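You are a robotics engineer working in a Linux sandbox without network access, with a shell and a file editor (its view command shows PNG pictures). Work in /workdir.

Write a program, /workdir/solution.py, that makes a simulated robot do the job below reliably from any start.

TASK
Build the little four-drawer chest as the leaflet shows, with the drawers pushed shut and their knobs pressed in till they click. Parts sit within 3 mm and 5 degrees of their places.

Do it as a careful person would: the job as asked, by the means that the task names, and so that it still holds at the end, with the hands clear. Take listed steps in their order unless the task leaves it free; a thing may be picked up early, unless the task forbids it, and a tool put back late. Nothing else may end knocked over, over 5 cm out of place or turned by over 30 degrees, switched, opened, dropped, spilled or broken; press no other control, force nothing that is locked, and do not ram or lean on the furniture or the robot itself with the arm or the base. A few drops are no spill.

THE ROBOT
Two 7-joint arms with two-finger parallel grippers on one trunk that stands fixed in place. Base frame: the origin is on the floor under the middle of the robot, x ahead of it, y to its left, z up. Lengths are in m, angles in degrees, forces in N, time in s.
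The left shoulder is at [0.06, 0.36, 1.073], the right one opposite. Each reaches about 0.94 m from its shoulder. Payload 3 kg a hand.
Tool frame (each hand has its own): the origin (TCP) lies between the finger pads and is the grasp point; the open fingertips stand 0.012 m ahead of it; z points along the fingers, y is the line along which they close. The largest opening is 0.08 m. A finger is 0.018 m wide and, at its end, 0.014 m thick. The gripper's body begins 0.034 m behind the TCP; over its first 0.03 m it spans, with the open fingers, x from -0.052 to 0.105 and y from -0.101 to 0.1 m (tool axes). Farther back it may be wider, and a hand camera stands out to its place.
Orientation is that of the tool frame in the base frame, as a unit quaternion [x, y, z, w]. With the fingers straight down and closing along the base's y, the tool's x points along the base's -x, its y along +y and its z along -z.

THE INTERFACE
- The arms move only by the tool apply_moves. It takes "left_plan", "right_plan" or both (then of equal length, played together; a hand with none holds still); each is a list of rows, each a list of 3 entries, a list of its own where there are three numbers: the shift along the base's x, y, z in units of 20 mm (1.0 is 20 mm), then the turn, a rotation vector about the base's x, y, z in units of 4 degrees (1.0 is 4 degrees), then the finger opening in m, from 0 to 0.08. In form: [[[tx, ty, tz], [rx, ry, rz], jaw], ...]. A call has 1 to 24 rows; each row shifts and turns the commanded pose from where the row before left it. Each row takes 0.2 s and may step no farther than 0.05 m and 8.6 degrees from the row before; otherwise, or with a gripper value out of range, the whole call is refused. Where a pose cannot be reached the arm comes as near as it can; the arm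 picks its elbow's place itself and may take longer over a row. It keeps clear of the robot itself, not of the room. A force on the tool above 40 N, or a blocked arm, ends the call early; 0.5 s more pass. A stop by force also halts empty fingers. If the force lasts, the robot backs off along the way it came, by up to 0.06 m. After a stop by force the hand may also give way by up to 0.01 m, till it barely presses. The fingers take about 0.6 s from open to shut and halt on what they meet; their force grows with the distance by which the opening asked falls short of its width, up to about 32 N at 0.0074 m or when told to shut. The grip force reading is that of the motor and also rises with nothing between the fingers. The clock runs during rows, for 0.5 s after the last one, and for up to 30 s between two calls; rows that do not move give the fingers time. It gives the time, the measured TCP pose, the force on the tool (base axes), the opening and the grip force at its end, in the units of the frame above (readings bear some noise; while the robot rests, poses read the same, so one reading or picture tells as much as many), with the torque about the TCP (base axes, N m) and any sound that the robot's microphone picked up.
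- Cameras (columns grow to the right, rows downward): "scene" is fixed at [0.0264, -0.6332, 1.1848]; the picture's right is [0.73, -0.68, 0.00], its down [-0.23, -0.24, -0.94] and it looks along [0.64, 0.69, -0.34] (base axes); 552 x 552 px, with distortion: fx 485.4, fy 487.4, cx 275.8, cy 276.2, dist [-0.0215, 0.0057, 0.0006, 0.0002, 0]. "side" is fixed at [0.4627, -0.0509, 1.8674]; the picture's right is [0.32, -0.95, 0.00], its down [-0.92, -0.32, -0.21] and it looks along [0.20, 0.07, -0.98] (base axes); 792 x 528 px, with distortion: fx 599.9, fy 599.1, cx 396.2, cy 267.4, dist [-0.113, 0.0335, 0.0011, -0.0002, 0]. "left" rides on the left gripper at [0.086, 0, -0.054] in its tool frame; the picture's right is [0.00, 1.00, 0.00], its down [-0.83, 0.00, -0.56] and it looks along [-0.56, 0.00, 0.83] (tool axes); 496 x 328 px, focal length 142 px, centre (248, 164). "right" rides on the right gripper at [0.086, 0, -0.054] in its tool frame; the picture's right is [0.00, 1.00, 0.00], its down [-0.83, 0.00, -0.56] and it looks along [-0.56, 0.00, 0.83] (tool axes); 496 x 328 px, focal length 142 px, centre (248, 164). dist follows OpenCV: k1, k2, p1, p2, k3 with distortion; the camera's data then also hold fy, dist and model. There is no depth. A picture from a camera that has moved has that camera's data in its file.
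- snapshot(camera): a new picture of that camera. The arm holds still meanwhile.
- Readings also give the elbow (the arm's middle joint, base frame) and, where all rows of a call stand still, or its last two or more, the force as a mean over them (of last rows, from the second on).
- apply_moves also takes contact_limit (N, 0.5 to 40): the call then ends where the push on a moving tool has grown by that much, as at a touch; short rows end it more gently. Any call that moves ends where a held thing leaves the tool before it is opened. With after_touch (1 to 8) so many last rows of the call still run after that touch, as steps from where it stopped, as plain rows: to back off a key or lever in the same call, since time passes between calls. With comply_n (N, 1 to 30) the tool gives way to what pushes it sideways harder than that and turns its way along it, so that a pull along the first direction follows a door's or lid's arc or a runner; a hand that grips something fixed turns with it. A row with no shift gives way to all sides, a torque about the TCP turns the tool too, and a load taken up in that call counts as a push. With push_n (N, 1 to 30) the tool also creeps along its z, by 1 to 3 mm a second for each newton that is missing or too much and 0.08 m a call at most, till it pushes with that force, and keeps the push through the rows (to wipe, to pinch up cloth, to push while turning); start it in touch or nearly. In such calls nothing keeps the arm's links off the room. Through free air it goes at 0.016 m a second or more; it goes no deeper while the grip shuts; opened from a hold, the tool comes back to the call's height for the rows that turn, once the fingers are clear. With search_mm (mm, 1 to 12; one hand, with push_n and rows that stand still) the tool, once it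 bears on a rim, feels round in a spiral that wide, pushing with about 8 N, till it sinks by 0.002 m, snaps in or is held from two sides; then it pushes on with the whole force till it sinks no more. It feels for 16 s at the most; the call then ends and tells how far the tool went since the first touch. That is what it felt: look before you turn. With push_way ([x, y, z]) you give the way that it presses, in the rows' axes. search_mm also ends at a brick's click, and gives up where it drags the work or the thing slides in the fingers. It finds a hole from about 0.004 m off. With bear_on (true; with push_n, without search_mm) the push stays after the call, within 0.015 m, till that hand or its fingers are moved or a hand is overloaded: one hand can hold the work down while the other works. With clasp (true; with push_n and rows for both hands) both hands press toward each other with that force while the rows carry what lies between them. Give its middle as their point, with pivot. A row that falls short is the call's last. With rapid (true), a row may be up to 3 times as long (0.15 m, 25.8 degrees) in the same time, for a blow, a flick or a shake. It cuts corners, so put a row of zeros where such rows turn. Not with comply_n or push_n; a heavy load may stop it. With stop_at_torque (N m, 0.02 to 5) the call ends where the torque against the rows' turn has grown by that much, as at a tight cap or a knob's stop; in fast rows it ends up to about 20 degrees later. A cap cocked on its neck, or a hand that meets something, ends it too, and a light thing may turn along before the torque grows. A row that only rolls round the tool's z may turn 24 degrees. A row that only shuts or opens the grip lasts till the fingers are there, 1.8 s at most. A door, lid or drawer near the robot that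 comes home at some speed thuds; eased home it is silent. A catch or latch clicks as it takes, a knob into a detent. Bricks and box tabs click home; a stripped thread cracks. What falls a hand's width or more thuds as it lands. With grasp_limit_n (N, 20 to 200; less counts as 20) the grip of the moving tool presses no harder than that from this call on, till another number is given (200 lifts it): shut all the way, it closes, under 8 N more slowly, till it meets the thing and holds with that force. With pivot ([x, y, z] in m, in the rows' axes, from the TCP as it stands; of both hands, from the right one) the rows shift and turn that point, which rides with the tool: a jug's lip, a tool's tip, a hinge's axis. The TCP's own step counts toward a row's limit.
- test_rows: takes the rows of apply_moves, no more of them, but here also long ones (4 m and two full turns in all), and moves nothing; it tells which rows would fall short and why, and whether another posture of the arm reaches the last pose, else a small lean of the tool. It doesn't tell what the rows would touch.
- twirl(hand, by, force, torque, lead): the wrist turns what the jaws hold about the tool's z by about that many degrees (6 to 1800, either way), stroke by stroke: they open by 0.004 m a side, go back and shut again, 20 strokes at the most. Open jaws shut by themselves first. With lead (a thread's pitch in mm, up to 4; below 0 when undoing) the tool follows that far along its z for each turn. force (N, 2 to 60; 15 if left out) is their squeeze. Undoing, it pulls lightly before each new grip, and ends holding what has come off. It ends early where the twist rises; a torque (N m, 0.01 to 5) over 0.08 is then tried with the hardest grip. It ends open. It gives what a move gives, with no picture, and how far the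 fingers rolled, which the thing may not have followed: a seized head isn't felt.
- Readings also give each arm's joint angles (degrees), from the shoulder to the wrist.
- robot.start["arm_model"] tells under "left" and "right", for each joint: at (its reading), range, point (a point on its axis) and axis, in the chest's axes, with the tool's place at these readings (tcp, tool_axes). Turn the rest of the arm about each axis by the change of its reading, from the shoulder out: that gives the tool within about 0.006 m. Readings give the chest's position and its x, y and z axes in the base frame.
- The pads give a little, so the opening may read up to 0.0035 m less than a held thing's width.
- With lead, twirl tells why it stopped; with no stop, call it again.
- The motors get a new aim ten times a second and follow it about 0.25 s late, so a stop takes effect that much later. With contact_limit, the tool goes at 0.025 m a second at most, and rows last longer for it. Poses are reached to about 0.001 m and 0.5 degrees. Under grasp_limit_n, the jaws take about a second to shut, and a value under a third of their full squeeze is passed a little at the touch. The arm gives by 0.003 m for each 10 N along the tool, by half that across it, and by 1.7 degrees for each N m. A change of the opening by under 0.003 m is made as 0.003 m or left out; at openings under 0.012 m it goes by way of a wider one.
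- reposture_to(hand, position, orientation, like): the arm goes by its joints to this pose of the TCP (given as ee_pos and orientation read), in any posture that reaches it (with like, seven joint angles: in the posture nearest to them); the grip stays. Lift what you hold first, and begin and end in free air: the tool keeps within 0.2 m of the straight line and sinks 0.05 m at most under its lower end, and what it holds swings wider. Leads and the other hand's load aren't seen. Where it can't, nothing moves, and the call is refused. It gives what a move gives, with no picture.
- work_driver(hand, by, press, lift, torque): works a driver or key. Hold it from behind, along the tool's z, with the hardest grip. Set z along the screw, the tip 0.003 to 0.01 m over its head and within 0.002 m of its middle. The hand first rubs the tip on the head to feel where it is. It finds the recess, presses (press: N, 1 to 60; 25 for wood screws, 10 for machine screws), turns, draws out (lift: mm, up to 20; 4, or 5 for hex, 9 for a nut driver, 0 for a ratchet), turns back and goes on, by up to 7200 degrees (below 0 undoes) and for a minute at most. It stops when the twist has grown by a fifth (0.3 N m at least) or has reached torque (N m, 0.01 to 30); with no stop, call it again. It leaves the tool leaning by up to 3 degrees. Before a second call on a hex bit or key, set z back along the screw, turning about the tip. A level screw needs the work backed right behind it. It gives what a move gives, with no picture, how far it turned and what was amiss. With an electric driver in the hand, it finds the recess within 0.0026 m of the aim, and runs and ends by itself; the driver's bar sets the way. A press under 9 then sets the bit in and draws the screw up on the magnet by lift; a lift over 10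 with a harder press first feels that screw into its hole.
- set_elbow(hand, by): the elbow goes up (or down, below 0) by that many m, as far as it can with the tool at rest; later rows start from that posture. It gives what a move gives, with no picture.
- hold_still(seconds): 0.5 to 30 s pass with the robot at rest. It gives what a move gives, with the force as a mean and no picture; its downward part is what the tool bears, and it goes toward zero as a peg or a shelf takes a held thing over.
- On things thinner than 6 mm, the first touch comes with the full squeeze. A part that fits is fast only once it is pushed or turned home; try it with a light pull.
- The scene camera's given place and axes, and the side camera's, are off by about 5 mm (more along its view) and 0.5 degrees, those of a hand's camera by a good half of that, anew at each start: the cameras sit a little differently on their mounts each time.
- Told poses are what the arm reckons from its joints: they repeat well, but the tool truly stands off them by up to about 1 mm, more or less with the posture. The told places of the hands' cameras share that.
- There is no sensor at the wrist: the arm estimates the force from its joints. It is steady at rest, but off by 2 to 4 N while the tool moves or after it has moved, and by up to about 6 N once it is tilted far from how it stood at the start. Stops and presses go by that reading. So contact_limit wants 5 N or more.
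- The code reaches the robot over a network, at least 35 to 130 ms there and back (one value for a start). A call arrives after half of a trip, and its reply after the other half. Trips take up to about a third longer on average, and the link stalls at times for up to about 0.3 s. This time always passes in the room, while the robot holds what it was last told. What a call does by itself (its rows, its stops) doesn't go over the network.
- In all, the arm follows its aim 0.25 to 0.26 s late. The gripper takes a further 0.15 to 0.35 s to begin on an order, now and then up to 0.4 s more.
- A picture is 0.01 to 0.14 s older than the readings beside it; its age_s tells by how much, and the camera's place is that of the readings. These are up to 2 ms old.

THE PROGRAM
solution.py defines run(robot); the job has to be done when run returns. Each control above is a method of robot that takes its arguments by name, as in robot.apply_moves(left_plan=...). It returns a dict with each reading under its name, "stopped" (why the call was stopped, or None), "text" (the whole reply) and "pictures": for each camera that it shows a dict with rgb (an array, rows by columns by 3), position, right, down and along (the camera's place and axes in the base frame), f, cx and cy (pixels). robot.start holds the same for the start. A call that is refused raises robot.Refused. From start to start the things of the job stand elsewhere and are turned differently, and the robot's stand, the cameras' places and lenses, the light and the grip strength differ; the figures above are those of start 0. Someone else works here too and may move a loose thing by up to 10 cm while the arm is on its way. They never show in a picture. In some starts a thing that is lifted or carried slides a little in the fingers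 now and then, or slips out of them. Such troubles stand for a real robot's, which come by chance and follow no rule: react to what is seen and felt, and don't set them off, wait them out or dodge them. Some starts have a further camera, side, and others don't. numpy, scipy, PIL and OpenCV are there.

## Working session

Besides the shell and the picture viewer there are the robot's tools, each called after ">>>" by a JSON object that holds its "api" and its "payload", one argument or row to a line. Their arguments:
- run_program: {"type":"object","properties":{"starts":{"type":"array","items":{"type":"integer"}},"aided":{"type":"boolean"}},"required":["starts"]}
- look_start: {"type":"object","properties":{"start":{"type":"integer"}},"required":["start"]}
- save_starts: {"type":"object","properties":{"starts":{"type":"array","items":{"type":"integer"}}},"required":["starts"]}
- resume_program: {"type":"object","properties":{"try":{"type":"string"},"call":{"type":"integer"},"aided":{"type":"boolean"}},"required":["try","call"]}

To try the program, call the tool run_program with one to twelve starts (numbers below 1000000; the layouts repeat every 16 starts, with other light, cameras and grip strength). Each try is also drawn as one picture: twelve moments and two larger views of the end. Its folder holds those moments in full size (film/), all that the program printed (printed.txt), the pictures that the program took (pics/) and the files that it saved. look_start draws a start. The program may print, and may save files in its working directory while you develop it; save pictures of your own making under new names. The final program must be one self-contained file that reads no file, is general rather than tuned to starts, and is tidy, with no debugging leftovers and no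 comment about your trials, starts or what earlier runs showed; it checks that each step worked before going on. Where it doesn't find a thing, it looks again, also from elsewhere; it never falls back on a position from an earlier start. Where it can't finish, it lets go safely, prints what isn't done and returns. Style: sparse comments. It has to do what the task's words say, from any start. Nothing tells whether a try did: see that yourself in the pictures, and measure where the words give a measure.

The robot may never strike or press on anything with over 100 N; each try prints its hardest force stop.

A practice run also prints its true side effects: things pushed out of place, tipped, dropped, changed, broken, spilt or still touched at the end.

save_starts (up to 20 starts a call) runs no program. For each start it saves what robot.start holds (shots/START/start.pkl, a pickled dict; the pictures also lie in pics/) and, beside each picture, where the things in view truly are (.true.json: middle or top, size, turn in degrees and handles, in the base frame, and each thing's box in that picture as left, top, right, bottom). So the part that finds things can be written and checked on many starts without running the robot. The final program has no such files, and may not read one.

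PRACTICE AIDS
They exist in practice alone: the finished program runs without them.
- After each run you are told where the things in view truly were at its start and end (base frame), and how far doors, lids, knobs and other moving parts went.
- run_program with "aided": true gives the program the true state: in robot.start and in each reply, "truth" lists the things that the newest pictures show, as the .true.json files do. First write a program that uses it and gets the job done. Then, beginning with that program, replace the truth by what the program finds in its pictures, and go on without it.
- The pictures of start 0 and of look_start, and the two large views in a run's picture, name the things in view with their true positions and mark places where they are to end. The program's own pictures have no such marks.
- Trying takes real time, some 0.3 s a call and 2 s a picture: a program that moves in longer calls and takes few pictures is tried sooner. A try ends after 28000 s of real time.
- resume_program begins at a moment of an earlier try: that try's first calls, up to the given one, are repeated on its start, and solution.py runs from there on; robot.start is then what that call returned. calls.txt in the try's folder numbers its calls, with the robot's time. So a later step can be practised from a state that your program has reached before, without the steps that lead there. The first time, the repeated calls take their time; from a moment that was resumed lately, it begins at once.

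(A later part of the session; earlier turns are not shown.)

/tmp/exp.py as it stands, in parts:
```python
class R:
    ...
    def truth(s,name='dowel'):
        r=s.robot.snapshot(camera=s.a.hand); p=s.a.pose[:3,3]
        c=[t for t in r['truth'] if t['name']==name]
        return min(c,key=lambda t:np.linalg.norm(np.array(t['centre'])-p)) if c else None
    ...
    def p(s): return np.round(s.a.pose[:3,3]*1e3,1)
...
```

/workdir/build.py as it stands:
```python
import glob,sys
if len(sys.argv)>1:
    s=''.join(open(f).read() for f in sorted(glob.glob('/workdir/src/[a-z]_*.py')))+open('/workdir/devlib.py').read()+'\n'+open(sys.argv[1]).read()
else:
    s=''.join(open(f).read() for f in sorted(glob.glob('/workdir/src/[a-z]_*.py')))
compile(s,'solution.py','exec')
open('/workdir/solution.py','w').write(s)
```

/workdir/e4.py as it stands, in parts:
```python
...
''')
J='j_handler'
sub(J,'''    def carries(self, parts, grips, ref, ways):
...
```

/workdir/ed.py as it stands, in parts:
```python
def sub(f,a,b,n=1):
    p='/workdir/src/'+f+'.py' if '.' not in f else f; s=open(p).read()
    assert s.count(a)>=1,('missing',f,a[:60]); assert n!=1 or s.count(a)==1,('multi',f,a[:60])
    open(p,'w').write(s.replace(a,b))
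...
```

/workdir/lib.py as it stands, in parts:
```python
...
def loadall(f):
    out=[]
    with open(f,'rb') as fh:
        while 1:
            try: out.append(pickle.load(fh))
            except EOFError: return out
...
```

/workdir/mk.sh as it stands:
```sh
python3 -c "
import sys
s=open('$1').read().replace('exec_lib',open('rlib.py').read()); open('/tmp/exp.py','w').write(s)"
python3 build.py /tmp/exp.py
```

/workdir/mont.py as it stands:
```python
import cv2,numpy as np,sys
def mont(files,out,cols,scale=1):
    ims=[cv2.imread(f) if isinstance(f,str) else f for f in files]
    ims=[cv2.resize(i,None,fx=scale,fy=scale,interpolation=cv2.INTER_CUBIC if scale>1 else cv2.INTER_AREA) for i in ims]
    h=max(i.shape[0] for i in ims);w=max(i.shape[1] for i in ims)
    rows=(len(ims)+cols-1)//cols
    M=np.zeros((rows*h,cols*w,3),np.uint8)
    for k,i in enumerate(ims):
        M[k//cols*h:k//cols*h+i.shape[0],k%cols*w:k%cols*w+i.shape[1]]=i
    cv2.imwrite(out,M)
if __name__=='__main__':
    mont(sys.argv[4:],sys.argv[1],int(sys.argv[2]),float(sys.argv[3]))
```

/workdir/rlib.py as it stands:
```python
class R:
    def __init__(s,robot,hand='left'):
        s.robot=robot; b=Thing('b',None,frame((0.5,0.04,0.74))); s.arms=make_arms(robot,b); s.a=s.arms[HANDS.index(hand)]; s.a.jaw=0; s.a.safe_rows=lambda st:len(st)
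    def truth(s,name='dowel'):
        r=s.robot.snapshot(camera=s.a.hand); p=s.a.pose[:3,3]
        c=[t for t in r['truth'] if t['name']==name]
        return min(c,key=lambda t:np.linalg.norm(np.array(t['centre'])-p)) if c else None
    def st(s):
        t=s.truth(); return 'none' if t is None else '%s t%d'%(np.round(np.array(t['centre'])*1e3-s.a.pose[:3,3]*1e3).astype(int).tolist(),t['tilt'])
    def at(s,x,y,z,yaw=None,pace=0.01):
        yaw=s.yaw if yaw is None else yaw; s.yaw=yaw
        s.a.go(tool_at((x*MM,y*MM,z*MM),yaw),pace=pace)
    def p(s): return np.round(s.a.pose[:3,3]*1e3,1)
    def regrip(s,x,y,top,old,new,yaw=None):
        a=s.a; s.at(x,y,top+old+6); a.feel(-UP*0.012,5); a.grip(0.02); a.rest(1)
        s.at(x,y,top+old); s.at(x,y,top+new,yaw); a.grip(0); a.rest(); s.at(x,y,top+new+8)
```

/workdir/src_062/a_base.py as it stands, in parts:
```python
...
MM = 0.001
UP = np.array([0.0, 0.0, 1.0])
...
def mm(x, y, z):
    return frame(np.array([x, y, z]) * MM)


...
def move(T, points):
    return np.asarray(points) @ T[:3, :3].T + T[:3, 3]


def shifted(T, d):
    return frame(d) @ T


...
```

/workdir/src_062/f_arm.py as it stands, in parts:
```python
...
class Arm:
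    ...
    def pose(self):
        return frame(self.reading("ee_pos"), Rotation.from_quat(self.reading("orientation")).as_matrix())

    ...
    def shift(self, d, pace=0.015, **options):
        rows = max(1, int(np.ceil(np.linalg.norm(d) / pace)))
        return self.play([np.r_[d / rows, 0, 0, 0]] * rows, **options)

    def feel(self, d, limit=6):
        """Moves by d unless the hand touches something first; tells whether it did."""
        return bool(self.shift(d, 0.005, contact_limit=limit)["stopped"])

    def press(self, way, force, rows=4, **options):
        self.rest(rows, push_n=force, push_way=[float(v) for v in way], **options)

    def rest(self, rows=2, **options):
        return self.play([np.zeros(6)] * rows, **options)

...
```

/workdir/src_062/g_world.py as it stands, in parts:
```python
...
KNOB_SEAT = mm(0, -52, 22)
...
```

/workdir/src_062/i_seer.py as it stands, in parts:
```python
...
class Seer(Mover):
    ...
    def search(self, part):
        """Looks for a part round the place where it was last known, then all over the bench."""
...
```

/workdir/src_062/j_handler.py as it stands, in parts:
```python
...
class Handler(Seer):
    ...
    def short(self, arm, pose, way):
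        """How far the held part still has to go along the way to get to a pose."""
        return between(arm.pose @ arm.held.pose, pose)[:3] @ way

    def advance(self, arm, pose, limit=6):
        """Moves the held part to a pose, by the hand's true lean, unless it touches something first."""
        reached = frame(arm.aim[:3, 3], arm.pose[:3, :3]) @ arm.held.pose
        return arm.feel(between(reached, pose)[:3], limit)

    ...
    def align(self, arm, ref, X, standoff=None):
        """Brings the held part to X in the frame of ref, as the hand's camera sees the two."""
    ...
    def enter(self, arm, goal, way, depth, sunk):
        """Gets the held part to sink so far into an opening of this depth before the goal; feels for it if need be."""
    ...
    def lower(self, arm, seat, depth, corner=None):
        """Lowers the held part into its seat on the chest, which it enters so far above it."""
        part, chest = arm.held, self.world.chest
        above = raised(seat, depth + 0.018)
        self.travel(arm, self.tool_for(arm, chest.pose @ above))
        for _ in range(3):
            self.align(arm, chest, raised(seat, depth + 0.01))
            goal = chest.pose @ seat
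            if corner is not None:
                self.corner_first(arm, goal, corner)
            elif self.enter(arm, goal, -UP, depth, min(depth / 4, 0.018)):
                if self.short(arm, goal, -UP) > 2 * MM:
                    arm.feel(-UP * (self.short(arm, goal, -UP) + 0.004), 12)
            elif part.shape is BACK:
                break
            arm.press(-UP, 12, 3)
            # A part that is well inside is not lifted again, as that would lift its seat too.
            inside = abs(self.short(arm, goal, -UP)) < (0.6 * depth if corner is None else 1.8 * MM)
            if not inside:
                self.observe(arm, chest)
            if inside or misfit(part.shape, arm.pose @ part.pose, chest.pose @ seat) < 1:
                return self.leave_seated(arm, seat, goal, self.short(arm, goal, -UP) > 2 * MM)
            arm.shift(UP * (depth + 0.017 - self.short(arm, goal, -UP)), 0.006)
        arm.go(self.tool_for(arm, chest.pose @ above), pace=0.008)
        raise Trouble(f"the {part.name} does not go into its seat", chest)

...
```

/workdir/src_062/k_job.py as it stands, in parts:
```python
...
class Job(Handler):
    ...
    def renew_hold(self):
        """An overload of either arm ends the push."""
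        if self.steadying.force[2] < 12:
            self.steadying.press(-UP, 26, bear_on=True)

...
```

```bash
cd /workdir; grep -m3 push_n runs/063_start87/trace.txt | cut -c1-250; sed -i "s/P=lambda l: vec(re.search(r'\\\\\[(.\*?)\\\\\]',l).group(1))/P=lambda l: vec(re.search(r'\\\\[([^,]*?)\\\\] r',l).group(1))/" g11.py; grep -n "P=lambda" g11.py; python3 g11.py | sed -n '/----/,$p'
```

```text
138.9 l apply n3 {'push_n': 8, 'push_way': [-0.0, -0.0, -1.0]} [821.8  44.5 772.3] r[-179.9  -22.3  -88.2] F[-3.5 -0.8  6.5] w0.0551  @e[36, 25, 102] q[27, 86, -30, 28, 56, 66, 95]
143.5 l apply n20 {'push_n': 8, 'push_way': [0, 0, -1]} [727.4  71.5 772.1] r[-179.8  -22.4  -89.8] F[ 2.1 -0.1  7.3] w0.0544  @e[31, 18, 118] q[42, 58, -28, 83, 62, 50, 73]
173.5 l apply n11 {'push_n': 6, 'push_way': [0, 0, -1]} [733.7 139.1 842.6] r[-180.     0.3 -179.2] F[-3.1 -0.6  3.7] w0.0119  @e[30, 20, 123] q[42, 49, -30, 87, 28, 52, 4]
44:        P=lambda l: vec(re.search(r'\[([^,]*?)\] r',l).group(1))
----
50 [24.3  32.16 37.1  38.11 39.2 ]
040_start44 1 t:32.9 p9:37.7 p12:39.6*
043_start34 0 t:37.5 p12:40.1*
043_start34 2 t:38.4 p12:40.6*
043_start58 1 t:32.1 p9:38.4*
044_start37 0 t:31.7 p9:36.5 p12:38.8*
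044_start37 2 t:32.3 p9:37.7 p12:39.4*
044_start37 3 t:38.6 p12:40.4*
044_start39 0 t:32.1 p9:32.3 t:32.2 p9:32.5 t:32.4 p9:32.6 t:32.4 p9:33.2 t:32.6 p9:33.2 t:33.5 p9:34.0
044_start65 0 t:37.1 p12:39.1*
045_start48 1 t:32.6 p9:40.7*
045_start48 2 t:37.0 p12:38.9*
045_start51 0 t:31.3 p9:31.6 t:31.3 p9:31.5 t:32.0 p9:32.4 t:38.0*
045_start51 1 t:38.6 p12:40.2*
045_start51 3 t:31.3 p9:32.0 t:31.0 p9:31.3 t:31.5 p9:32.0 t:30.9 p9:36.1 p12:38.3*
045_start62 0 t:37.7 p12:40.1*
046_start55 1 t:31.1 p9:38.1*
046_start56 2 t:32.3 p9:39.7*
046_start57 1 t:31.8 p9:32.3 t:32.2 p9:32.7 t:33.2 p9:33.6 p12:34.4 p17:36.4 p23:44.8
046_start61 2 t:37.7 p12:39.4*
051_start72 1 t:38.0 p12:39.9*
051_start72 2 t:31.6 p9:36.0 p12:38.7*
051_start72 3 t:38.4 p12:40.1*
060_start69 2 t:32.8 p9:37.5 p12:39.3*
060_start73 2 t:33.4 p9:39.2*
060_start73 3 t:32.9 p9:39.2*
060_start74 0 t:36.4 p12:38.4*
060_start74 1 t:36.4 p12:38.1*
060_start74 3 t:32.4 p9:37.2 p12:38.9*
061_start75 0 t:39.0 p12:40.7*
061_start75 1 t:36.5 p12:38.9*
061_start75 2 t:38.3 p12:40.5*
061_start77 0 t:31.5 p9:37.1 p12:37.6 p17:38.6 p23:40.6*
061_start77 1 t:32.3 p9:32.9 t:32.8 p9:38.4 p12:39.4*
061_start77 2 t:30.9 p9:32.4 t:37.2 p12:38.9*
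061_start77 3 t:32.9 p9:33.3 t:33.2 p9:33.4 t:33.0 p9:33.4 t:38.8 p12:40.7*
063_start83 0 t:31.6 p9:37.5*
063_start83 3 t:37.5 p12:39.8*
063_start84 0 t:32.6 p9:39.2*
063_start85 0 t:30.8 p9:31.2 t:31.0 p9:32.2 t:31.7 p9:32.2 p12:39.5*
063_start85 1 t:32.3 p9:33.1 t:37.9 p12:40.2*
063_start87 1 t:31.4 p9:32.4 t:31.9 p9:32.2 t:32.4 p9:33.1 t:32.9 p9:34.1 t:33.6 p9:34.7 t:35.0 p12:39.2 p17:43.0 p23:46.7
```

```bash
cd /workdir; grep -n -E " 6(49|5[0-4])\.[0-9]" runs/063_start87/calls.txt | cut -c1-160; head -3 runs/063_start87/calls.txt | cut -c1-200; ls r*.py; python3 - <<'E'
from lib import *
ev=loadall('runs/063_start87/events.pkl')
for e in ev:
    if e['n'] in (91,95,96,97) and e['kind']=='held':
        c=move(np.eye(4),[0,0,0])
        print(e['n'],[t for t in e['truth'] if 'knob' in t['name'] and t['centre'][2]>0.77])
E
```

```text
520:520 649.7 s apply_moves
521:521 649.7 s snapshot
522:522 651.1 s apply_moves
523:523 651.2 s snapshot
524:524 653.6 s apply_moves
525:525 654.7 s apply_moves
1 0.6 s test_rows
2 3.6 s apply_moves
3 3.6 s test_rows
r1.py
r2.py
r3.py
r4.py
r5.py
rlib.py
91 [{'name': 'drawer knob', 'centre': [0.636, 0.105, 0.784], 'size': [0.018, 0.018, 0.026], 'yaw': -88.0, 'tilt': 90, 'foot_top_z': [0.775, 0.794]}]
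95 [{'name': 'drawer knob', 'centre': [0.675, 0.107, 0.784], 'size': [0.018, 0.018, 0.026], 'yaw': -89.0, 'tilt': 90, 'foot_top_z': [0.774, 0.794]}, {'name': 'drawer knob', 'centre': [0.632, 0.038, 0.785], 'size': [0.018, 0.018, 0.026], 'yaw': -88.0, 'tilt': 90, 'foot_top_z': [0.776, 0.795]}]
96 [{'name': 'drawer knob', 'centre': [0.675, 0.107, 0.784], 'size': [0.018, 0.018, 0.026], 'yaw': -89.0, 'tilt': 90, 'foot_top_z': [0.774, 0.794]}, {'name': 'drawer knob', 'centre': [0.639, 0.039, 0.786], 'size': [0.018, 0.018, 0.026], 'yaw': -88.0, 'tilt': 89, 'foot_top_z': [0.776, 0.795]}]
97 [{'name': 'drawer knob', 'centre': [0.678, 0.107, 0.784], 'size': [0.018, 0.018, 0.026], 'yaw': -88.0, 'tilt': 90, 'foot_top_z': [0.774, 0.794]}, {'name': 'drawer knob', 'centre': [0.63, 0.038, 0.794], 'size': [0.018, 0.018, 0.026], 'yaw': -97.0, 'tilt': 150, 'foot_top_z': [0.778, 0.81]}]
```

```bash
cd /workdir; cat > r6.py <<'E'
exec_lib
def run(robot):
    r=R(robot,'right'); a=r.a; a.jaw=0
    inward=np.array([np.cos(np.radians(1.3)),np.sin(np.radians(1.3)),0])
    def st(tag,rep=None):
        t=r.truth('drawer knob'); print(tag,r.p(),np.round(a.force,1),t['centre'],t['tilt'],t['yaw'],a.clicks,(rep or {}).get('stopped'),re.findall('went since[^\n]*',(rep or {}).get('text','')))
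    st('0')
    a.shift(inward*0.026+np.array([0,DY,DZ])*MM); 
    a.feel(inward*0.012); st('touch')
    rep=a.rest(2,push_n=FORCE,push_way=inward.tolist(),search_mm=SEARCH); st('search',rep)
    print(a.state['time_s'])
DY,DZ,FORCE,SEARCH=0,0,9,4
E
sh mk.sh r6.py
```

```text
(no output)
```

>>> {"api": "resume_program", "payload": {
  "try": "063_start87",
  "call": 523,
  "aided": true
}}

```text
start 87: the program ran to its end; ended at 660 s after 6 calls; force stops 0; side effects: cc top is still touched; cc knob1 is still touched; picture: runs/064_start87/film.png
truly, at the start (base frame, m): chest plinth middle [0.825, 0.044, 0.751], turned -88.0 degrees; left side panel middle [0.68, 0.422, 0.801], turned -90.0 degrees; right side panel middle [0.68, 0.298, 0.801], turned -90.0 degrees; middle panel middle [0.677, 0.36, 0.801], turned -90.0 degrees; back panel middle [0.692, 0.22, 0.797], turned 0.0 degrees; dowel middle [0.774, 0.16, 0.755], turned 43.0 degrees; dowel middle [0.686, 0.199, 0.764], turned -132.0 degrees; chest top middle [0.872, 0.327, 0.768], turned 174.0 degrees; small drawer middle [0.832, -0.121, 0.771], turned -90.0 degrees; small drawer middle [0.832, -0.194, 0.771], turned -90.0 degrees; small drawer middle [0.832, -0.267, 0.771], turned -90.0 degrees; small drawer middle [0.832, -0.34, 0.771], turned -90.0 degrees; drawer knob middle [0.706, -0.12, 0.758], turned -90.0 degrees; drawer knob middle [0.706, -0.193, 0.758], turned -90.0 degrees; drawer knob middle [0.706, -0.266, 0.758], turned -90.0 degrees; drawer knob middle [0.706, -0.339, 0.758], turned -90.0 degrees
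truly, at the end (base frame, m): chest plinth middle [0.731, 0.074, 0.751], turned -89.0 degrees; left side panel middle [0.733, 0.139, 0.806], turned -89.0 degrees; right side panel middle [0.736, 0.01, 0.806], turned -89.0 degrees; middle panel middle [0.728, 0.074, 0.806], turned -89.0 degrees; back panel middle [0.779, 0.075, 0.81], turned -89.0 degrees; dowel middle [0.733, 0.007, 0.859], turned 55.0 degrees; chest top middle [0.732, 0.074, 0.877], turned 91.0 degrees; small drawer middle [0.728, 0.108, 0.784], turned -89.0 degrees; small drawer middle [0.73, 0.04, 0.784], turned -89.0 degrees; small drawer middle [0.728, 0.108, 0.835], turned -89.0 degrees; small drawer middle [0.73, 0.04, 0.835], turned -89.0 degrees; drawer knob middle [0.675, 0.107, 0.784], turned -89.0 degrees; drawer knob middle [0.678, 0.039, 0.784], turned -89.0 degrees; drawer knob middle [0.706, -0.268, 0.758], turned -90.0 degrees; drawer knob middle [0.706, -0.341, 0.758], turned -90.0 degrees; panel rack middle [0.762, 0.325, 0.758], turned -90.0 degrees
0 [626.7  38.5 795.5] [-0.1  1.   0.3] [0.639, 0.039, 0.786] 89 -88.0 0 None []
touch [657.7  39.2 795.9] [ 0.3  1.6 -0.7] [0.67, 0.04, 0.786] 91 -88.0 0 None []
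search [666.6  38.4 794.4] [-2.9  1.1  1.1] [0.678, 0.039, 0.784] 90 -89.0 1 stopped in row 2 (right hand): it sank and bears again, or is held from two sides; the commanded pose is now the measured one ['went since the first touch: [0.0084, -0.0011, -0.0005]']
659.8
```

```bash
cd /workdir; sed -i 's/^DY,DZ,FORCE,SEARCH=.*/DY,DZ,FORCE,SEARCH=0,1.5,9,4/' r6.py; sh mk.sh r6.py
```

```text
(no output)
```

>>> {"api": "resume_program", "payload": {
  "try": "063_start87",
  "call": 523,
  "aided": true
}}

```text
start 87: the program ran to its end; ended at 660 s after 6 calls; force stops 0; side effects: cc top is still touched; cc knob1 is still touched; picture: runs/065_start87/film.png
truly, at the start (base frame, m): chest plinth middle [0.825, 0.044, 0.751], turned -88.0 degrees; left side panel middle [0.68, 0.422, 0.801], turned -90.0 degrees; right side panel middle [0.68, 0.298, 0.801], turned -90.0 degrees; middle panel middle [0.677, 0.36, 0.801], turned -90.0 degrees; back panel middle [0.692, 0.22, 0.797], turned 0.0 degrees; dowel middle [0.774, 0.16, 0.755], turned 43.0 degrees; dowel middle [0.686, 0.199, 0.764], turned -132.0 degrees; chest top middle [0.872, 0.327, 0.768], turned 174.0 degrees; small drawer middle [0.832, -0.121, 0.771], turned -90.0 degrees; small drawer middle [0.832, -0.194, 0.771], turned -90.0 degrees; small drawer middle [0.832, -0.267, 0.771], turned -90.0 degrees; small drawer middle [0.832, -0.34, 0.771], turned -90.0 degrees; drawer knob middle [0.706, -0.12, 0.758], turned -90.0 degrees; drawer knob middle [0.706, -0.193, 0.758], turned -90.0 degrees; drawer knob middle [0.706, -0.266, 0.758], turned -90.0 degrees; drawer knob middle [0.706, -0.339, 0.758], turned -90.0 degrees
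truly, at the end (base frame, m): chest plinth middle [0.731, 0.074, 0.751], turned -89.0 degrees; left side panel middle [0.733, 0.139, 0.806], turned -89.0 degrees; right side panel middle [0.736, 0.01, 0.806], turned -89.0 degrees; middle panel middle [0.728, 0.074, 0.806], turned -89.0 degrees; back panel middle [0.779, 0.075, 0.81], turned -89.0 degrees; dowel middle [0.73, 0.142, 0.859], turned -145.0 degrees; dowel middle [0.733, 0.007, 0.859], turned 55.0 degrees; chest top middle [0.732, 0.074, 0.877], turned 91.0 degrees; small drawer middle [0.728, 0.108, 0.784], turned -89.0 degrees; small drawer middle [0.73, 0.041, 0.785], turned -89.0 degrees; small drawer middle [0.728, 0.108, 0.835], turned -89.0 degrees; small drawer middle [0.73, 0.04, 0.835], turned -89.0 degrees; drawer knob middle [0.675, 0.107, 0.784], turned -89.0 degrees; drawer knob middle [0.706, -0.268, 0.758], turned -90.0 degrees; drawer knob middle [0.706, -0.341, 0.758], turned -90.0 degrees; panel rack middle [0.762, 0.325, 0.758], turned -90.0 degrees
0 [626.4  38.5 795.7] [-0.1  1.   0.3] [0.639, 0.039, 0.786] 89 -88.0 0 None []
touch [658.   39.4 796.4] [-0.4  1.3 -1.4] [0.67, 0.04, 0.787] 91 -89.0 0 None []
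search [666.5  38.9 795.1] [ 0.3  1.8 -1.5] [0.678, 0.04, 0.785] 90 -89.0 1 stopped in row 2 (right hand): it sank and bears again, or is held from two sides; the commanded pose is now the measured one ['went since the first touch: [0.0083, -0.0005, -0.0019]']
659.5
```

```bash
cd /workdir; sed -i 's/^DY,DZ,FORCE,SEARCH=.*/DY,DZ,FORCE,SEARCH=-2.5,-3.5,9,4/' r6.py; sh mk.sh r6.py
```

```text
(no output)
```

>>> {"api": "resume_program", "payload": {
  "try": "063_start87",
  "call": 523,
  "aided": true
}}

```text
start 87: the program ran to its end; ended at 661 s after 6 calls; force stops 0; side effects: cc top is still touched; cc knob1 is still touched; picture: runs/066_start87/film.png
truly, at the start (base frame, m): chest plinth middle [0.825, 0.044, 0.751], turned -88.0 degrees; left side panel middle [0.68, 0.422, 0.801], turned -90.0 degrees; right side panel middle [0.68, 0.298, 0.801], turned -90.0 degrees; middle panel middle [0.677, 0.36, 0.801], turned -90.0 degrees; back panel middle [0.692, 0.22, 0.797], turned 0.0 degrees; dowel middle [0.774, 0.16, 0.755], turned 43.0 degrees; dowel middle [0.686, 0.199, 0.764], turned -132.0 degrees; chest top middle [0.872, 0.327, 0.768], turned 174.0 degrees; small drawer middle [0.832, -0.121, 0.771], turned -90.0 degrees; small drawer middle [0.832, -0.194, 0.771], turned -90.0 degrees; small drawer middle [0.832, -0.267, 0.771], turned -90.0 degrees; small drawer middle [0.832, -0.34, 0.771], turned -90.0 degrees; drawer knob middle [0.706, -0.12, 0.758], turned -90.0 degrees; drawer knob middle [0.706, -0.193, 0.758], turned -90.0 degrees; drawer knob middle [0.706, -0.266, 0.758], turned -90.0 degrees; drawer knob middle [0.706, -0.339, 0.758], turned -90.0 degrees
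truly, at the end (base frame, m): chest plinth middle [0.731, 0.074, 0.751], turned -89.0 degrees; left side panel middle [0.733, 0.138, 0.806], turned -89.0 degrees; right side panel middle [0.736, 0.01, 0.806], turned -89.0 degrees; middle panel middle [0.728, 0.074, 0.806], turned -88.0 degrees; back panel middle [0.779, 0.075, 0.81], turned -89.0 degrees; dowel middle [0.73, 0.141, 0.859], turned -145.0 degrees; dowel middle [0.734, 0.007, 0.859], turned 56.0 degrees; chest top middle [0.732, 0.074, 0.877], turned 91.0 degrees; small drawer middle [0.728, 0.108, 0.784], turned -89.0 degrees; small drawer middle [0.73, 0.04, 0.785], turned -89.0 degrees; small drawer middle [0.729, 0.108, 0.835], turned -89.0 degrees; small drawer middle [0.73, 0.04, 0.835], turned -89.0 degrees; drawer knob middle [0.675, 0.106, 0.784], turned -89.0 degrees; drawer knob middle [0.706, -0.268, 0.758], turned -90.0 degrees; drawer knob middle [0.706, -0.341, 0.758], turned -90.0 degrees; panel rack middle [0.762, 0.325, 0.758], turned -90.0 degrees
0 [626.4  38.5 795.7] [-0.1  1.   0.3] [0.639, 0.039, 0.786] 89 -88.0 0 None []
touch [658.2  36.8 791.5] [-1.   1.1 -1.5] [0.67, 0.038, 0.782] 91 -89.0 0 None []
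search [667.3  38.3 794. ] [-0.3  1.7 -1.2] [0.678, 0.039, 0.784] 90 -89.0 1 stopped in row 2 (right hand): it sank and bears again, or is held from two sides; the commanded pose is now the measured one ['went since the first touch: [0.0091, 0.0015, 0.0024]']
661.3
```

```bash
cd /workdir; cat > g12.py <<'E'
"""top insertion stats"""
import glob,re,numpy as np,sys
def vec(s): return np.array([float(x) for x in s.split()])
P=lambda l: vec(re.search(r'\[([^,]*?)\] r',l).group(1))
for f in sorted(glob.glob('runs/0[4-9]*/trace.txt')):
    L=open(f).read().split('\n'); b=None
    for l in L:
        if l.startswith('# # '):
            if b: break
            b=[] if 'fit_top' in l else None
        elif b is not None: b.append(l)
    if not b: continue
    i=next((i for i,l in enumerate(b) if l.startswith('# held')),None)
    if i is None: continue
    seq=[];H=''
    for l in b[i:]:
        if l.startswith('# held'): H=re.search(r'TRUE(\[.*?\])',l).group(1) if 'TRUE' in l else ''
        if 'TROUBLE' in l: seq.append('TR')
        if not l or l[0]=='#': continue
        z=P(l)[2]
        if 'push_n' in l: seq.append('%s%s:%.0f'%('S' if 'search' in l else 'p',re.search(r"push_n': (\d+)",l).group(1),z-880))
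        elif 'stopped' in l: seq.append('t:%.0f'%(z-880))
    print(f[5:8]+f[14:16],' '.join(seq))
E
python3 g12.py; cat pv.py
```

```text
04033 t:11 p12:11
04042 t:11 p12:11
04044 t:11 p12:11
04334 t:10 p12:10
04349 t:25 p9:25 t:25 p9:25 t:9 p12:9
04358 t:11 p12:11
04437 t:11 p12:11
04439 t:17 p12:17
04446 t:32 p9:32 t:17 p12:16 t:28 p12:28
04465 t:10 p12:10
04548 t:5 p12:5
04551 p12:10
04552 t:10 p12:10
04562 t:10 p12:10
04655 t:11 p12:11
04656 t:11 p12:11
04657 t:26 p9:24 t:24 p9:21 t:17 p12:13 p12:28
04661 t:9 p12:9
05166 t:9 p12:9
05170 t:12 p12:11
05172 t:11 p12:11
06067 t:12 p12:11
06069 t:26 p9:20 p12:11
06070 t:11 p12:11
06073 t:19 p12:11
06074 t:24 p9:14 p12:11
06175 t:11 p12:11
06176 p12:11
06177 t:12 p12:11
06178 t:25 p9:15 p12:10
06179 t:11 p12:11
06383 t:11 p12:11
06384 t:27 p9:26 t:26 p9:26 t:10 p12:10
06385 t:10 p12:10
06387 t:11 p12:10
"""pv.py RUN n n n : pictures of a plain run (by number), cropped; pv.py RUN list: tool places"""
from lib import *
import sys
d=rundir(sys.argv[1]); fs=sorted((f for f in glob.glob(d+'/pics/*.png') if 'left' in f[-9:] or 'right' in f[-9:]),key=lambda f:int(f.split('/')[-1].split('_')[0]))
times={int(l.split()[0]):l.split()[1] for l in open(d+'/calls.txt') if l.split() and l.split()[0].isdigit()}
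shots=[int(l.split()[0]) for l in open(d+'/calls.txt') if 'snapshot' in l]
num=lambda f:int(f.split('/')[-1].split('_')[0])
if sys.argv[2]=='list':
    for k,f in enumerate(fs[2:]):
        if int(sys.argv[3])<=k+2<=int(sys.argv[4]):
            v=loadpic(f,Eye('left')); print('v%d c%d t%s %s %s'%(k+2,shots[k],times[shots[k]],f.split('_')[-1][0],np.round(v.tool[:3,3]*1e3).astype(int)),end=' | ')
else:
    ims=[]
    for n in map(int,sys.argv[2:]):
        im=cv2.imread(fs[n]).astype(np.float32); im=im*(100/max(im[:268].mean(),20))**0.5
        im=np.clip(255*(im[20:280,80:416]/255.)**0.75,0,255).astype(np.uint8)[::-1,::-1]; im=cv2.resize(im,None,fx=1.5,fy=1.5,interpolation=cv2.INTER_CUBIC); cv2.putText(im,str(n),(5,20),0,0.7,(0,255,255)); ims.append(im)
    while len(ims)%3: ims.append(ims[0]*0)
    cv2.imwrite('/tmp/a.png',np.vstack([np.hstack(ims[i:i+3]) for i in range(0,len(ims),3)]))
```

```bash
cd /workdir; cat > g13.py <<'E'
"""dowel tamp stats"""
import glob,re,numpy as np,sys
def vec(s): return np.array([float(x) for x in s.split()])
P=lambda l: vec(re.search(r'\[([^,]*?)\] r',l).group(1))
F=lambda l: vec(re.search(r' F\[(.*?)\]',l).group(1))
n=0
for f in sorted(glob.glob('runs/0[4-9]*/trace.txt')):
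    L=open(f).read().split('\n'); blocks=[];cur=None
    for l in L:
        if l.startswith('# # '):
            cur=[] if 'fit_dowel' in l else None
            if cur is not None: blocks.append(cur)
        elif cur is not None: cur.append(l)
    for k,b in enumerate(blocks):
        seq=[]
        for l in b:
            if 'TROUBLE' in l: seq.append('TR')
            if not l or l[0]=='#': continue
            z=P(l)[2]-880
            if 'push_n' in l: seq.append('%s%s:%.1f'%('S' if 'search' in l else 'p',re.search(r"push_n': (\d+)",l).group(1),z)+('(%.0f)'%F(l)[2] if "push_n': 30" in l else ''))
            elif 'stopped' in l: seq.append('t:%.0f'%z)
            elif 'hold' in l: seq.append('%.1f'%z)
        n+=1
        if any(s.startswith('p30') for s in seq): print(f[5:8]+f[14:16],k,' '.join(seq))
print(n)
E
python3 g13.py
```

```text
04033 0 t:9 p9:8.5 t:9 p9:9.3 t:9 p9:9.2 t:9 p9:9.0 t:7 p9:5.8 t:6 p9:5.1 t:6 p9:5.1 t:7 p9:4.3 t:3 p12:2.8 t:11 p9:10.8 t:11 p9:10.7 t:11 p9:10.8 t:3 t:3 p12:2.5 t:16 p12:15.9 p30:15.1(30) 14.3 13.2 11.7 10.6 8.6 6.2 6.2
04033 1 t:3 t:1 p12:0.5 t:13 p12:12.8 p30:6.1(26) 6.1
04044 1 TR t:9 p9:8.7 t:9 p9:8.2 t:8 p9:8.0 t:8 p9:8.1 t:3 t:2 p12:2.1 t:15 p12:14.1 p30:13.3(30) 12.0 10.7 6.4 6.4
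04349 0 t:1 t:-1 p12:-2.4 t:11 p12:10.4 p30:5.7(27) 5.7
04349 1 t:5 p9:2.0 t:-7 p12:-7.2 t:6 p12:6.1 p30:5.6(30) 5.6
04437 0 t:4 t:2 p12:2.0 t:14 p12:13.3 p30:11.2(30) 6.0 6.0
04437 1 t:6 p9:5.1 t:5 p9:4.7 t:-1 p12:-0.9 t:12 p12:12.1 p30:11.3(29) 10.1 6.3 6.3
04465 0 t:8 p9:7.5 t:8 p9:7.9 t:3 t:1 p12:-1.0 t:12 p12:11.6 p30:10.7(29) 6.0 6.0
04465 1 t:4 t:2 p12:-0.2 t:12 p12:11.6 p30:5.9(30) 5.9
04548 0 t:7 p9:7.3 t:4 t:0 p12:-1.3 t:11 p12:10.6 p30:5.9(30) 6.0
04551 1 t:4 t:1 p12:1.4 t:14 p12:13.8 p30:11.8(30) 6.6 6.2 6.0
04552 0 t:6 p9:6.2 t:6 p9:6.1 t:7 p9:6.8 t:7 p9:6.7 t:7 p9:6.6 t:4 t:2 p12:1.3 t:16 p12:15.8 p30:15.2(31) 14.8 14.2 13.7 12.9 11.6 10.8 9.7 8.6 6.0 6.0
04552 1 t:-6 p12:-6.4 t:6 p12:6.1 p30:5.9(30) 5.8
04562 0 t:8 p9:7.5 t:8 p9:7.7 t:-6 p12:-6.5 t:7 p12:6.9 p30:6.6(23) 6.3 6.3
04656 0 t:7 p9:4.7 t:-1 p12:-4.6 t:13 p12:12.4 p30:11.8(30) 9.7 5.7 5.7
04656 1 t:9 p9:8.7 t:7 p9:5.4 t:6 p9:5.2 t:6 p9:5.0 t:5 t:3 p12:2.5 t:14 p12:14.2 p30:12.9(29) 10.5 9.1 6.0 6.0
04657 1 t:6 p9:5.3 t:1 p12:1.0 t:14 p12:13.9 p30:13.1(29) 11.5 9.9 7.7 6.6 6.6
04661 0 t:6 p9:4.6 t:-0 p12:-0.2 t:13 p12:12.8 p30:11.7(29) 10.7 9.5 7.9 5.8 5.8
05167 0 t:9 p9:8.3 t:8 p9:7.8 t:8 p9:8.0 t:8 p9:7.5 t:8 p9:7.4 t:7 p9:6.5 t:7 p9:6.4 t:6 p9:5.4 t:5 p9:4.6 t:-1 p12:-9.8 p12:-2.2 TR TR TR TR t:17 p9:16.2 t:17 p9:15.1 t:9 p9:9.1 t:4 p9:4.2 p12:-5.4 t:14 p12:13.1 p30:12.4(28) 11.2 9.4 5.6 5.6
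05169 0 t:8 p9:8.1 t:8 p9:7.6 t:8 p9:7.3 t:5 p9:3.1 t:-4 p12:-3.7 t:15 p12:14.9 p30:14.2(29) 13.3 12.4 11.4 10.7 10.1 9.1 8.1 5.9 5.9
05170 0 t:5 t:2 p12:0.8 t:12 p12:11.7 p30:11.0(28) 5.9 5.9
05172 0 t:6 t:2 p12:2.1 t:14 p12:13.7 p30:13.0(31) 11.6 10.5 8.9 6.2 6.2
05172 1 t:6 p9:5.4 t:0 p12:0.4 t:12 p12:12.0 p30:11.4(29) 9.9 7.6 6.2 6.2
06067 0 t:1 p12:0.6 S9:-4.7 t:14 p12:14.0 p30:11.1(31) 9.0 5.7 5.7
06067 1 t:-3 p12:-5.1 S9:-8.6 t:11 p12:10.6 p30:5.6(30) 5.6
06068 0 t:-2 p12:-1.7 S9:-7.4 t:14 p12:13.6 p30:7.7(29) 5.8 5.8
06069 0 t:-3 p12:-3.2 S9:-8.6 t:14 p12:13.3 p30:11.7(30) 10.8 9.4 8.1 7.2 5.9 5.9
06069 1 t:-1 p12:-0.7 S9:-7.0 t:14 p12:11.8 p30:6.0(29) 5.9
06070 0 t:-2 p12:-2.0 S9:-9.0 t:12 p12:11.6 p30:8.0(30) 5.6 5.6
06070 1 t:-5 p12:-6.4 t:14 p12:13.9 p30:10.7(30) 5.9 5.9
06073 1 t:-100 t:-3 p12:-5.4 S9:-8.6 t:13 p12:12.3 p30:11.3(29) 10.1 5.5 5.5
06074 1 t:-109 t:-2 p12:-2.3 S9:-7.9 t:13 p12:12.6 p30:10.8(30) 9.3 5.4 5.1 5.1
06175 1 t:-2 p12:-5.6 S9:-9.1 t:12 p12:11.7 p30:10.7(29) 8.6 5.7 5.7
06176 1 t:-4 p12:-4.2 S9:-7.9 t:12 p12:12.2 p30:5.9(29) 5.9
06177 0 t:-2 p12:-6.6 t:14 p12:12.1 p30:10.8(29) 5.7 5.7
06383 0 t:-4 p12:-5.6 t:16 p12:15.1 p30:12.1(30) 6.6 6.5
06384 0 t:-6 p12:-7.0 t:15 p12:14.0 p30:6.1(29) 6.1
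06384 1 t:-1 p12:-0.7 S9:-7.4 t:14 p12:13.8 p30:11.9(29) 10.6 6.0 6.0
06385 0 t:0 p12:0.0 S9:-8.5 t:12 p12:12.0 p30:6.2(29) 6.2
06385 1 t:-3 p12:-5.2 t:15 p12:14.6 p30:7.7(26) 6.2 6.2
79
```

```bash
cd /workdir; python3 - <<'E'
from lib import *
for r in ('063_start87','063_start85','063_start84'):
    ev=loadall('runs/%s/events.pkl'%r); last=None; out=[]
    for e in ev:
        if e['truth']:
            z=sorted((round(t['centre'][1],2),t['centre'][2]) for t in e['truth'] if t['name']=='dowel' and t['centre'][2]>0.85)
            tp=[(t['centre'][2],t['tilt']) for t in e['truth'] if t['name']=='chest top' and t['centre'][2]>0.85]
            s=([b for a,b in z],tp)
            if len(z)==2 and s!=last: out.append('t%.0f %s %s'%(e['t'],*s)); last=s
    print(r,' | '.join(out))
E
grep -c hold_still runs/062_start83/calls.txt; grep hold_still runs/062_start83/calls.txt | awk '{printf "%s:%s ",$1,$2}'; cat runs/062_start83/printed.txt | head
```

```text
063_start87 t382 [0.891, 0.859] [] | t384 [0.883, 0.859] [] | t403 [0.859, 0.859] [] | t424 [0.859, 0.859] [(0.912, 0)] | t425 [0.859, 0.859] [(0.904, 0)] | t434 [0.859, 0.859] [(0.877, 0)] | t940 [0.86, 0.859] [(0.877, 0)] | t1019 [0.861, 0.859] [(0.877, 0)]
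063_start85 t477 [0.89, 0.859] [] | t478 [0.883, 0.859] [] | t511 [0.859, 0.859] [] | t530 [0.859, 0.859] [(0.911, 0)] | t531 [0.859, 0.859] [(0.903, 0)] | t540 [0.859, 0.859] [(0.877, 0)]
063_start84 t381 [0.891, 0.859] [] | t383 [0.883, 0.859] [] | t439 [0.859, 0.859] [] | t458 [0.859, 0.859] [(0.912, 0)] | t460 [0.859, 0.859] [(0.903, 0)] | t476 [0.859, 0.859] [(0.877, 0)]
3
278:360.6 279:367.1 280:373.7 trouble: the knob does not click in
trouble: the knob does not click in
trouble: the knob does not click in
trouble: the knob does not click in
Not finished: the knob does not click in - not fitted: knob, knob, knob
```

```bash
cd /workdir; cat ed.py; python3 - <<'E'
from ed import *
sub('k_job','''        for _ in range(3):
            self.renew_hold()
            self.align(arm, drawer, KNOB_SEAT @ mm(0, -38, 0))
            inward, goal = chest.pose[:3, 1], drawer.pose @ KNOB_SEAT
            for force in (12, 17, 23) if self.enter(arm, goal, inward, 0.0072, 0.0046) else ():
                if arm.clicks == clicks:
                    arm.press(inward, force, 6)
''','''        for higher in (0, 3.5):  # no picture shows if it has slid down in the fingers
            self.renew_hold()
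            self.align(arm, drawer, KNOB_SEAT @ mm(0, -38, higher))
            inward, goal = chest.pose[:3, 1], drawer.pose @ KNOB_SEAT @ mm(0, 0, higher)
            if not self.advance(arm, shifted(goal, -inward * 0.01)):
                self.advance(arm, shifted(goal, inward * 0.004))
            if arm.clicks == clicks and self.short(arm, goal, inward) > 2.6 * MM:
                arm.press(inward, 9, 2, search_mm=4)
            for force in (12, 17, 23):
                if arm.clicks == clicks and self.short(arm, goal, inward) < 3.5 * MM:
                    arm.press(inward, force, 6)
''')
sub('j_handler','''            inside = abs(self.short(arm, goal, -UP)) < (0.6 * depth if corner is None else 1.8 * MM)
''','''            inside = abs(self.short(arm, goal, -UP)) < (max(0.6 * depth, 0.012) if corner is None else 1.8 * MM)
''')
E
python3 pv.py 062_start81 list 14 40; echo; cat runs/062_start81/printed.txt
```

```text
def sub(f,a,b,n=1):
    p='/workdir/src/'+f+'.py' if '.' not in f else f; s=open(p).read()
    assert s.count(a)>=1,('missing',f,a[:60]); assert n!=1 or s.count(a)==1,('multi',f,a[:60])
    open(p,'w').write(s.replace(a,b))
def cut(f,a,b,new):
    """replace from the start of a up to (not including) b"""
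    p='/workdir/src/'+f+'.py' if '.' not in f else f; s=open(p).read()
    assert s.count(a)==1,('start',f,a,s.count(a)); i=s.index(a); j=s.index(b,i+1) if b else len(s)
    open(p,'w').write(s[:i]+new+s[j:])
v14 c72 t62.0 r [ 389 -663  914] | v15 c78 t98.7 r [ 468 -349  810] | v16 c80 t99.6 r [ 468 -349  791] | v17 c83 t103.3 r [ 469 -350  790] | v18 c92 t115.5 r [ 400 -420  779] | v19 c98 t121.9 r [ 400 -420  801] | v20 c103 t125.8 r [ 628 -444  830] | v21 c105 t127.6 r [ 628 -443  791] | v22 c113 t145.1 r [ 557 -349  819] | v23 c118 t151.1 r [812 -82 893] | v24 c120 t153.0 r [815 -86 873] | v25 c132 t165.2 r [806 -82 998] | v26 c137 t168.9 r [805 -82 998] | v27 c142 t179.0 r [ 765 -137  998] | v28 c147 t183.3 r [ 765 -137  948] | v29 c152 t186.6 r [ 765 -137  948] | v30 c160 t198.4 r [ 765 -137  997] | v31 c165 t220.5 r [623   1 940] | v32 c167 t222.7 r [656 -29 920] | v33 c181 t243.8 r [ 761 -135  948] | v34 c186 t248.2 r [ 762 -136  899] | v35 c191 t252.6 r [ 761 -135  948] | v36 c196 t267.1 r [ 778 -190  949] | v37 c201 t271.6 r [ 749 -261  997] | v38 c208 t280.2 r [ 820 -189  948] | v39 c213 t284.1 r [ 820 -261  948] | v40 c218 t287.4 r [ 601 -353  949] | 
trouble: the left side panel slipped out of the fingers
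trouble: the fingers missed the left side panel
trouble: the left side panel was not found
trouble: the left side panel was not found
trouble: the left side panel was not found
trouble: the left side panel has been moved
trouble: the fingers missed the left side panel
trouble: no way to fit the left side panel
trouble: the left side panel is not where it was
trouble: no way to fit the left side panel
Not finished: no way to fit the left side panel - not fitted: left side panel, right side panel, middle panel, back panel, dowel, dowel, top, drawer, drawer, drawer, drawer, knob, knob, knob, knob
```

```bash
cd /workdir; sed -n '120,135p;166,180p' runs/062_start81/calls.txt | awk '{printf "%s:%s:%s ",$1,$2,substr($4,1,5)}'; python3 pv.py 062_start81 24 25 27 31 32 34
```

```text
120:153.0:snaps 121:155.2:apply 122:156.4:apply 123:157.4:apply 124:159.0:apply 125:159.4:test_ 126:162.2:apply 127:163.6:apply 128:163.8:test_ 129:163.8:test_ 130:164.0:test_ 131:165.1:apply 132:165.2:snaps 133:165.4:test_ 134:165.5:test_ 135:165.6:test_ 166:222.5:apply 167:222.7:snaps 168:228.3:apply 169:229.3:apply 170:230.5:apply 171:231.5:apply 172:232.7:apply 173:234.1:apply 174:234.3:test_ 175:236.3:apply 176:241.3:repos 177:241.4:test_ 178:241.5:test_ 179:241.7:test_ 180:243.7:apply 
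```

View /tmp/a.png

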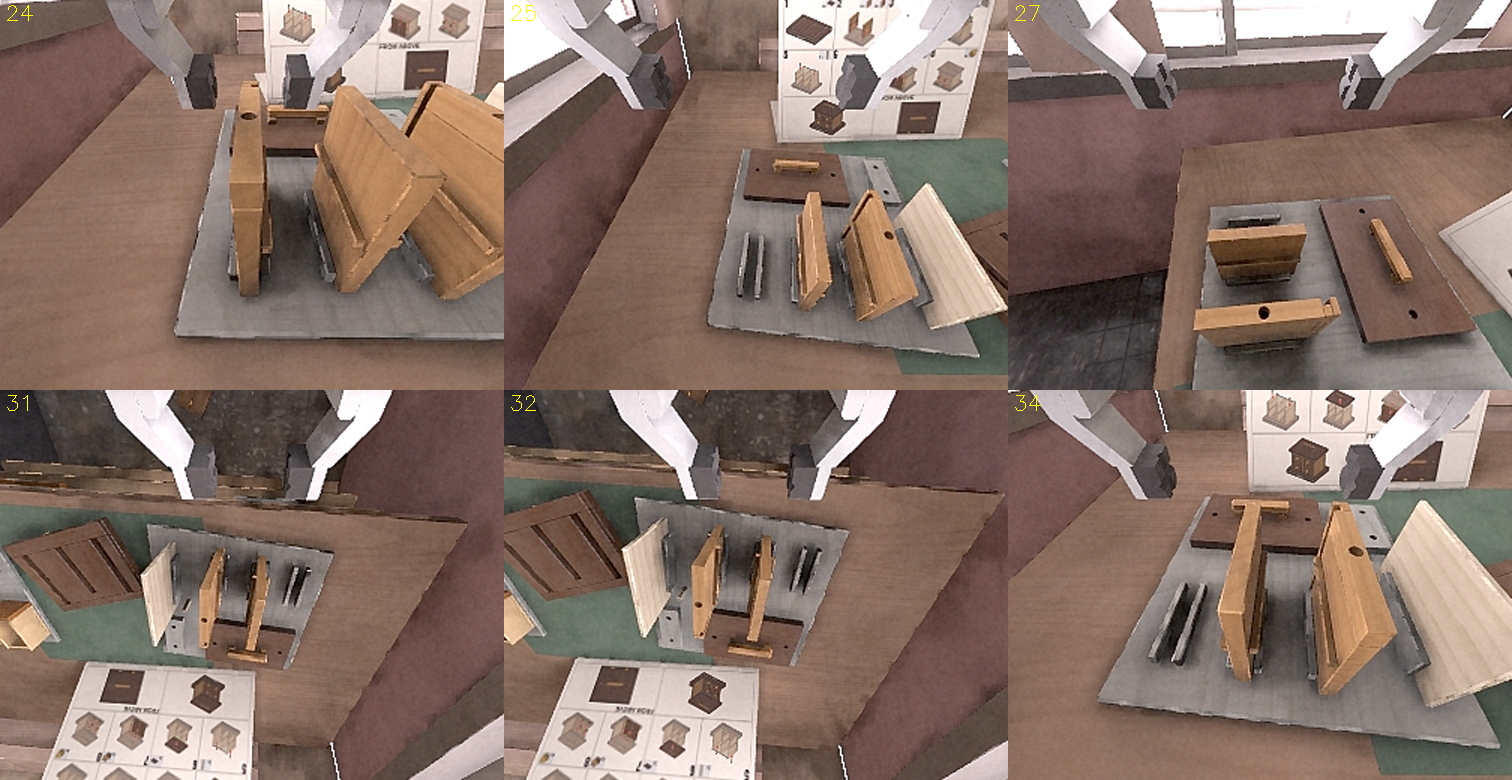

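```bash
cd /workdir; for d in runs/0[3-6]*; do s=$(grep -h -E "slipped|has slid" $d/printed.txt | sed 's/.*trouble: the //; s/ slipped out of the fingers//' | tr '\n' ','); [ -n "$s" ] && echo "${d:5} $s $(grep -c 'Not finished' $d/printed.txt)"; done; ls -d runs/0[3-6]* | wc -l; cat g10.py | head -40
```

```text
030_start20 right side panel, 0
030_start24 right side panel, 1
033_start27 left side panel, 1
040_start33 drawer, 1
040_start42 drawer, 1
040_start44 dowel,drawer, 0
040_start47 dowel,left side panel, 1
044_start39 drawer has slid to the fingertips,knob, 1
044_start41 right side panel,right side panel, 1
044_start46 drawer has slid to the fingertips, 1
045_start48 top, 0
046_start55 right side panel, 0
046_start56 drawer,drawer, 0
048_start14 middle panel slipped, 0
049_start10 middle panel slipped, 0
049_start7 middle panel slipped, 0
051_start66 top, 0
060_start69 drawer, 0
060_start73 drawer, 0
061_start68 left side panel, 1
061_start75 top,drawer, 0
062_start81 left side panel, 1
062_start85 right side panel, 1
062_start87 dowel, 1
99
import glob,re
n=0
for f in sorted(glob.glob('runs/0[3-9]*/trace.txt')):
    t=open(f).read()
    if '# # find_bench' not in t: continue
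    n+=1; L=t.split('\n'); p=open(f[:-9]+'printed.txt').read(); out=[]
    for i,l in enumerate(L):
        if 'slipped' in l and l.startswith('#'):
            prev=[x for x in L[:i] if x and x[0]!='#'][-1]
            out.append(l.split()[3][:6]+('(lift)' if re.search(r' n[12] ',prev) else '(carry)'))
    fail='Not finished' in p
    if out or fail: print(f[5:16],' '.join(out),'FAIL '+re.search('Not finished: (.*?) -',p)[1] if fail else 'ok')
print(n)
```

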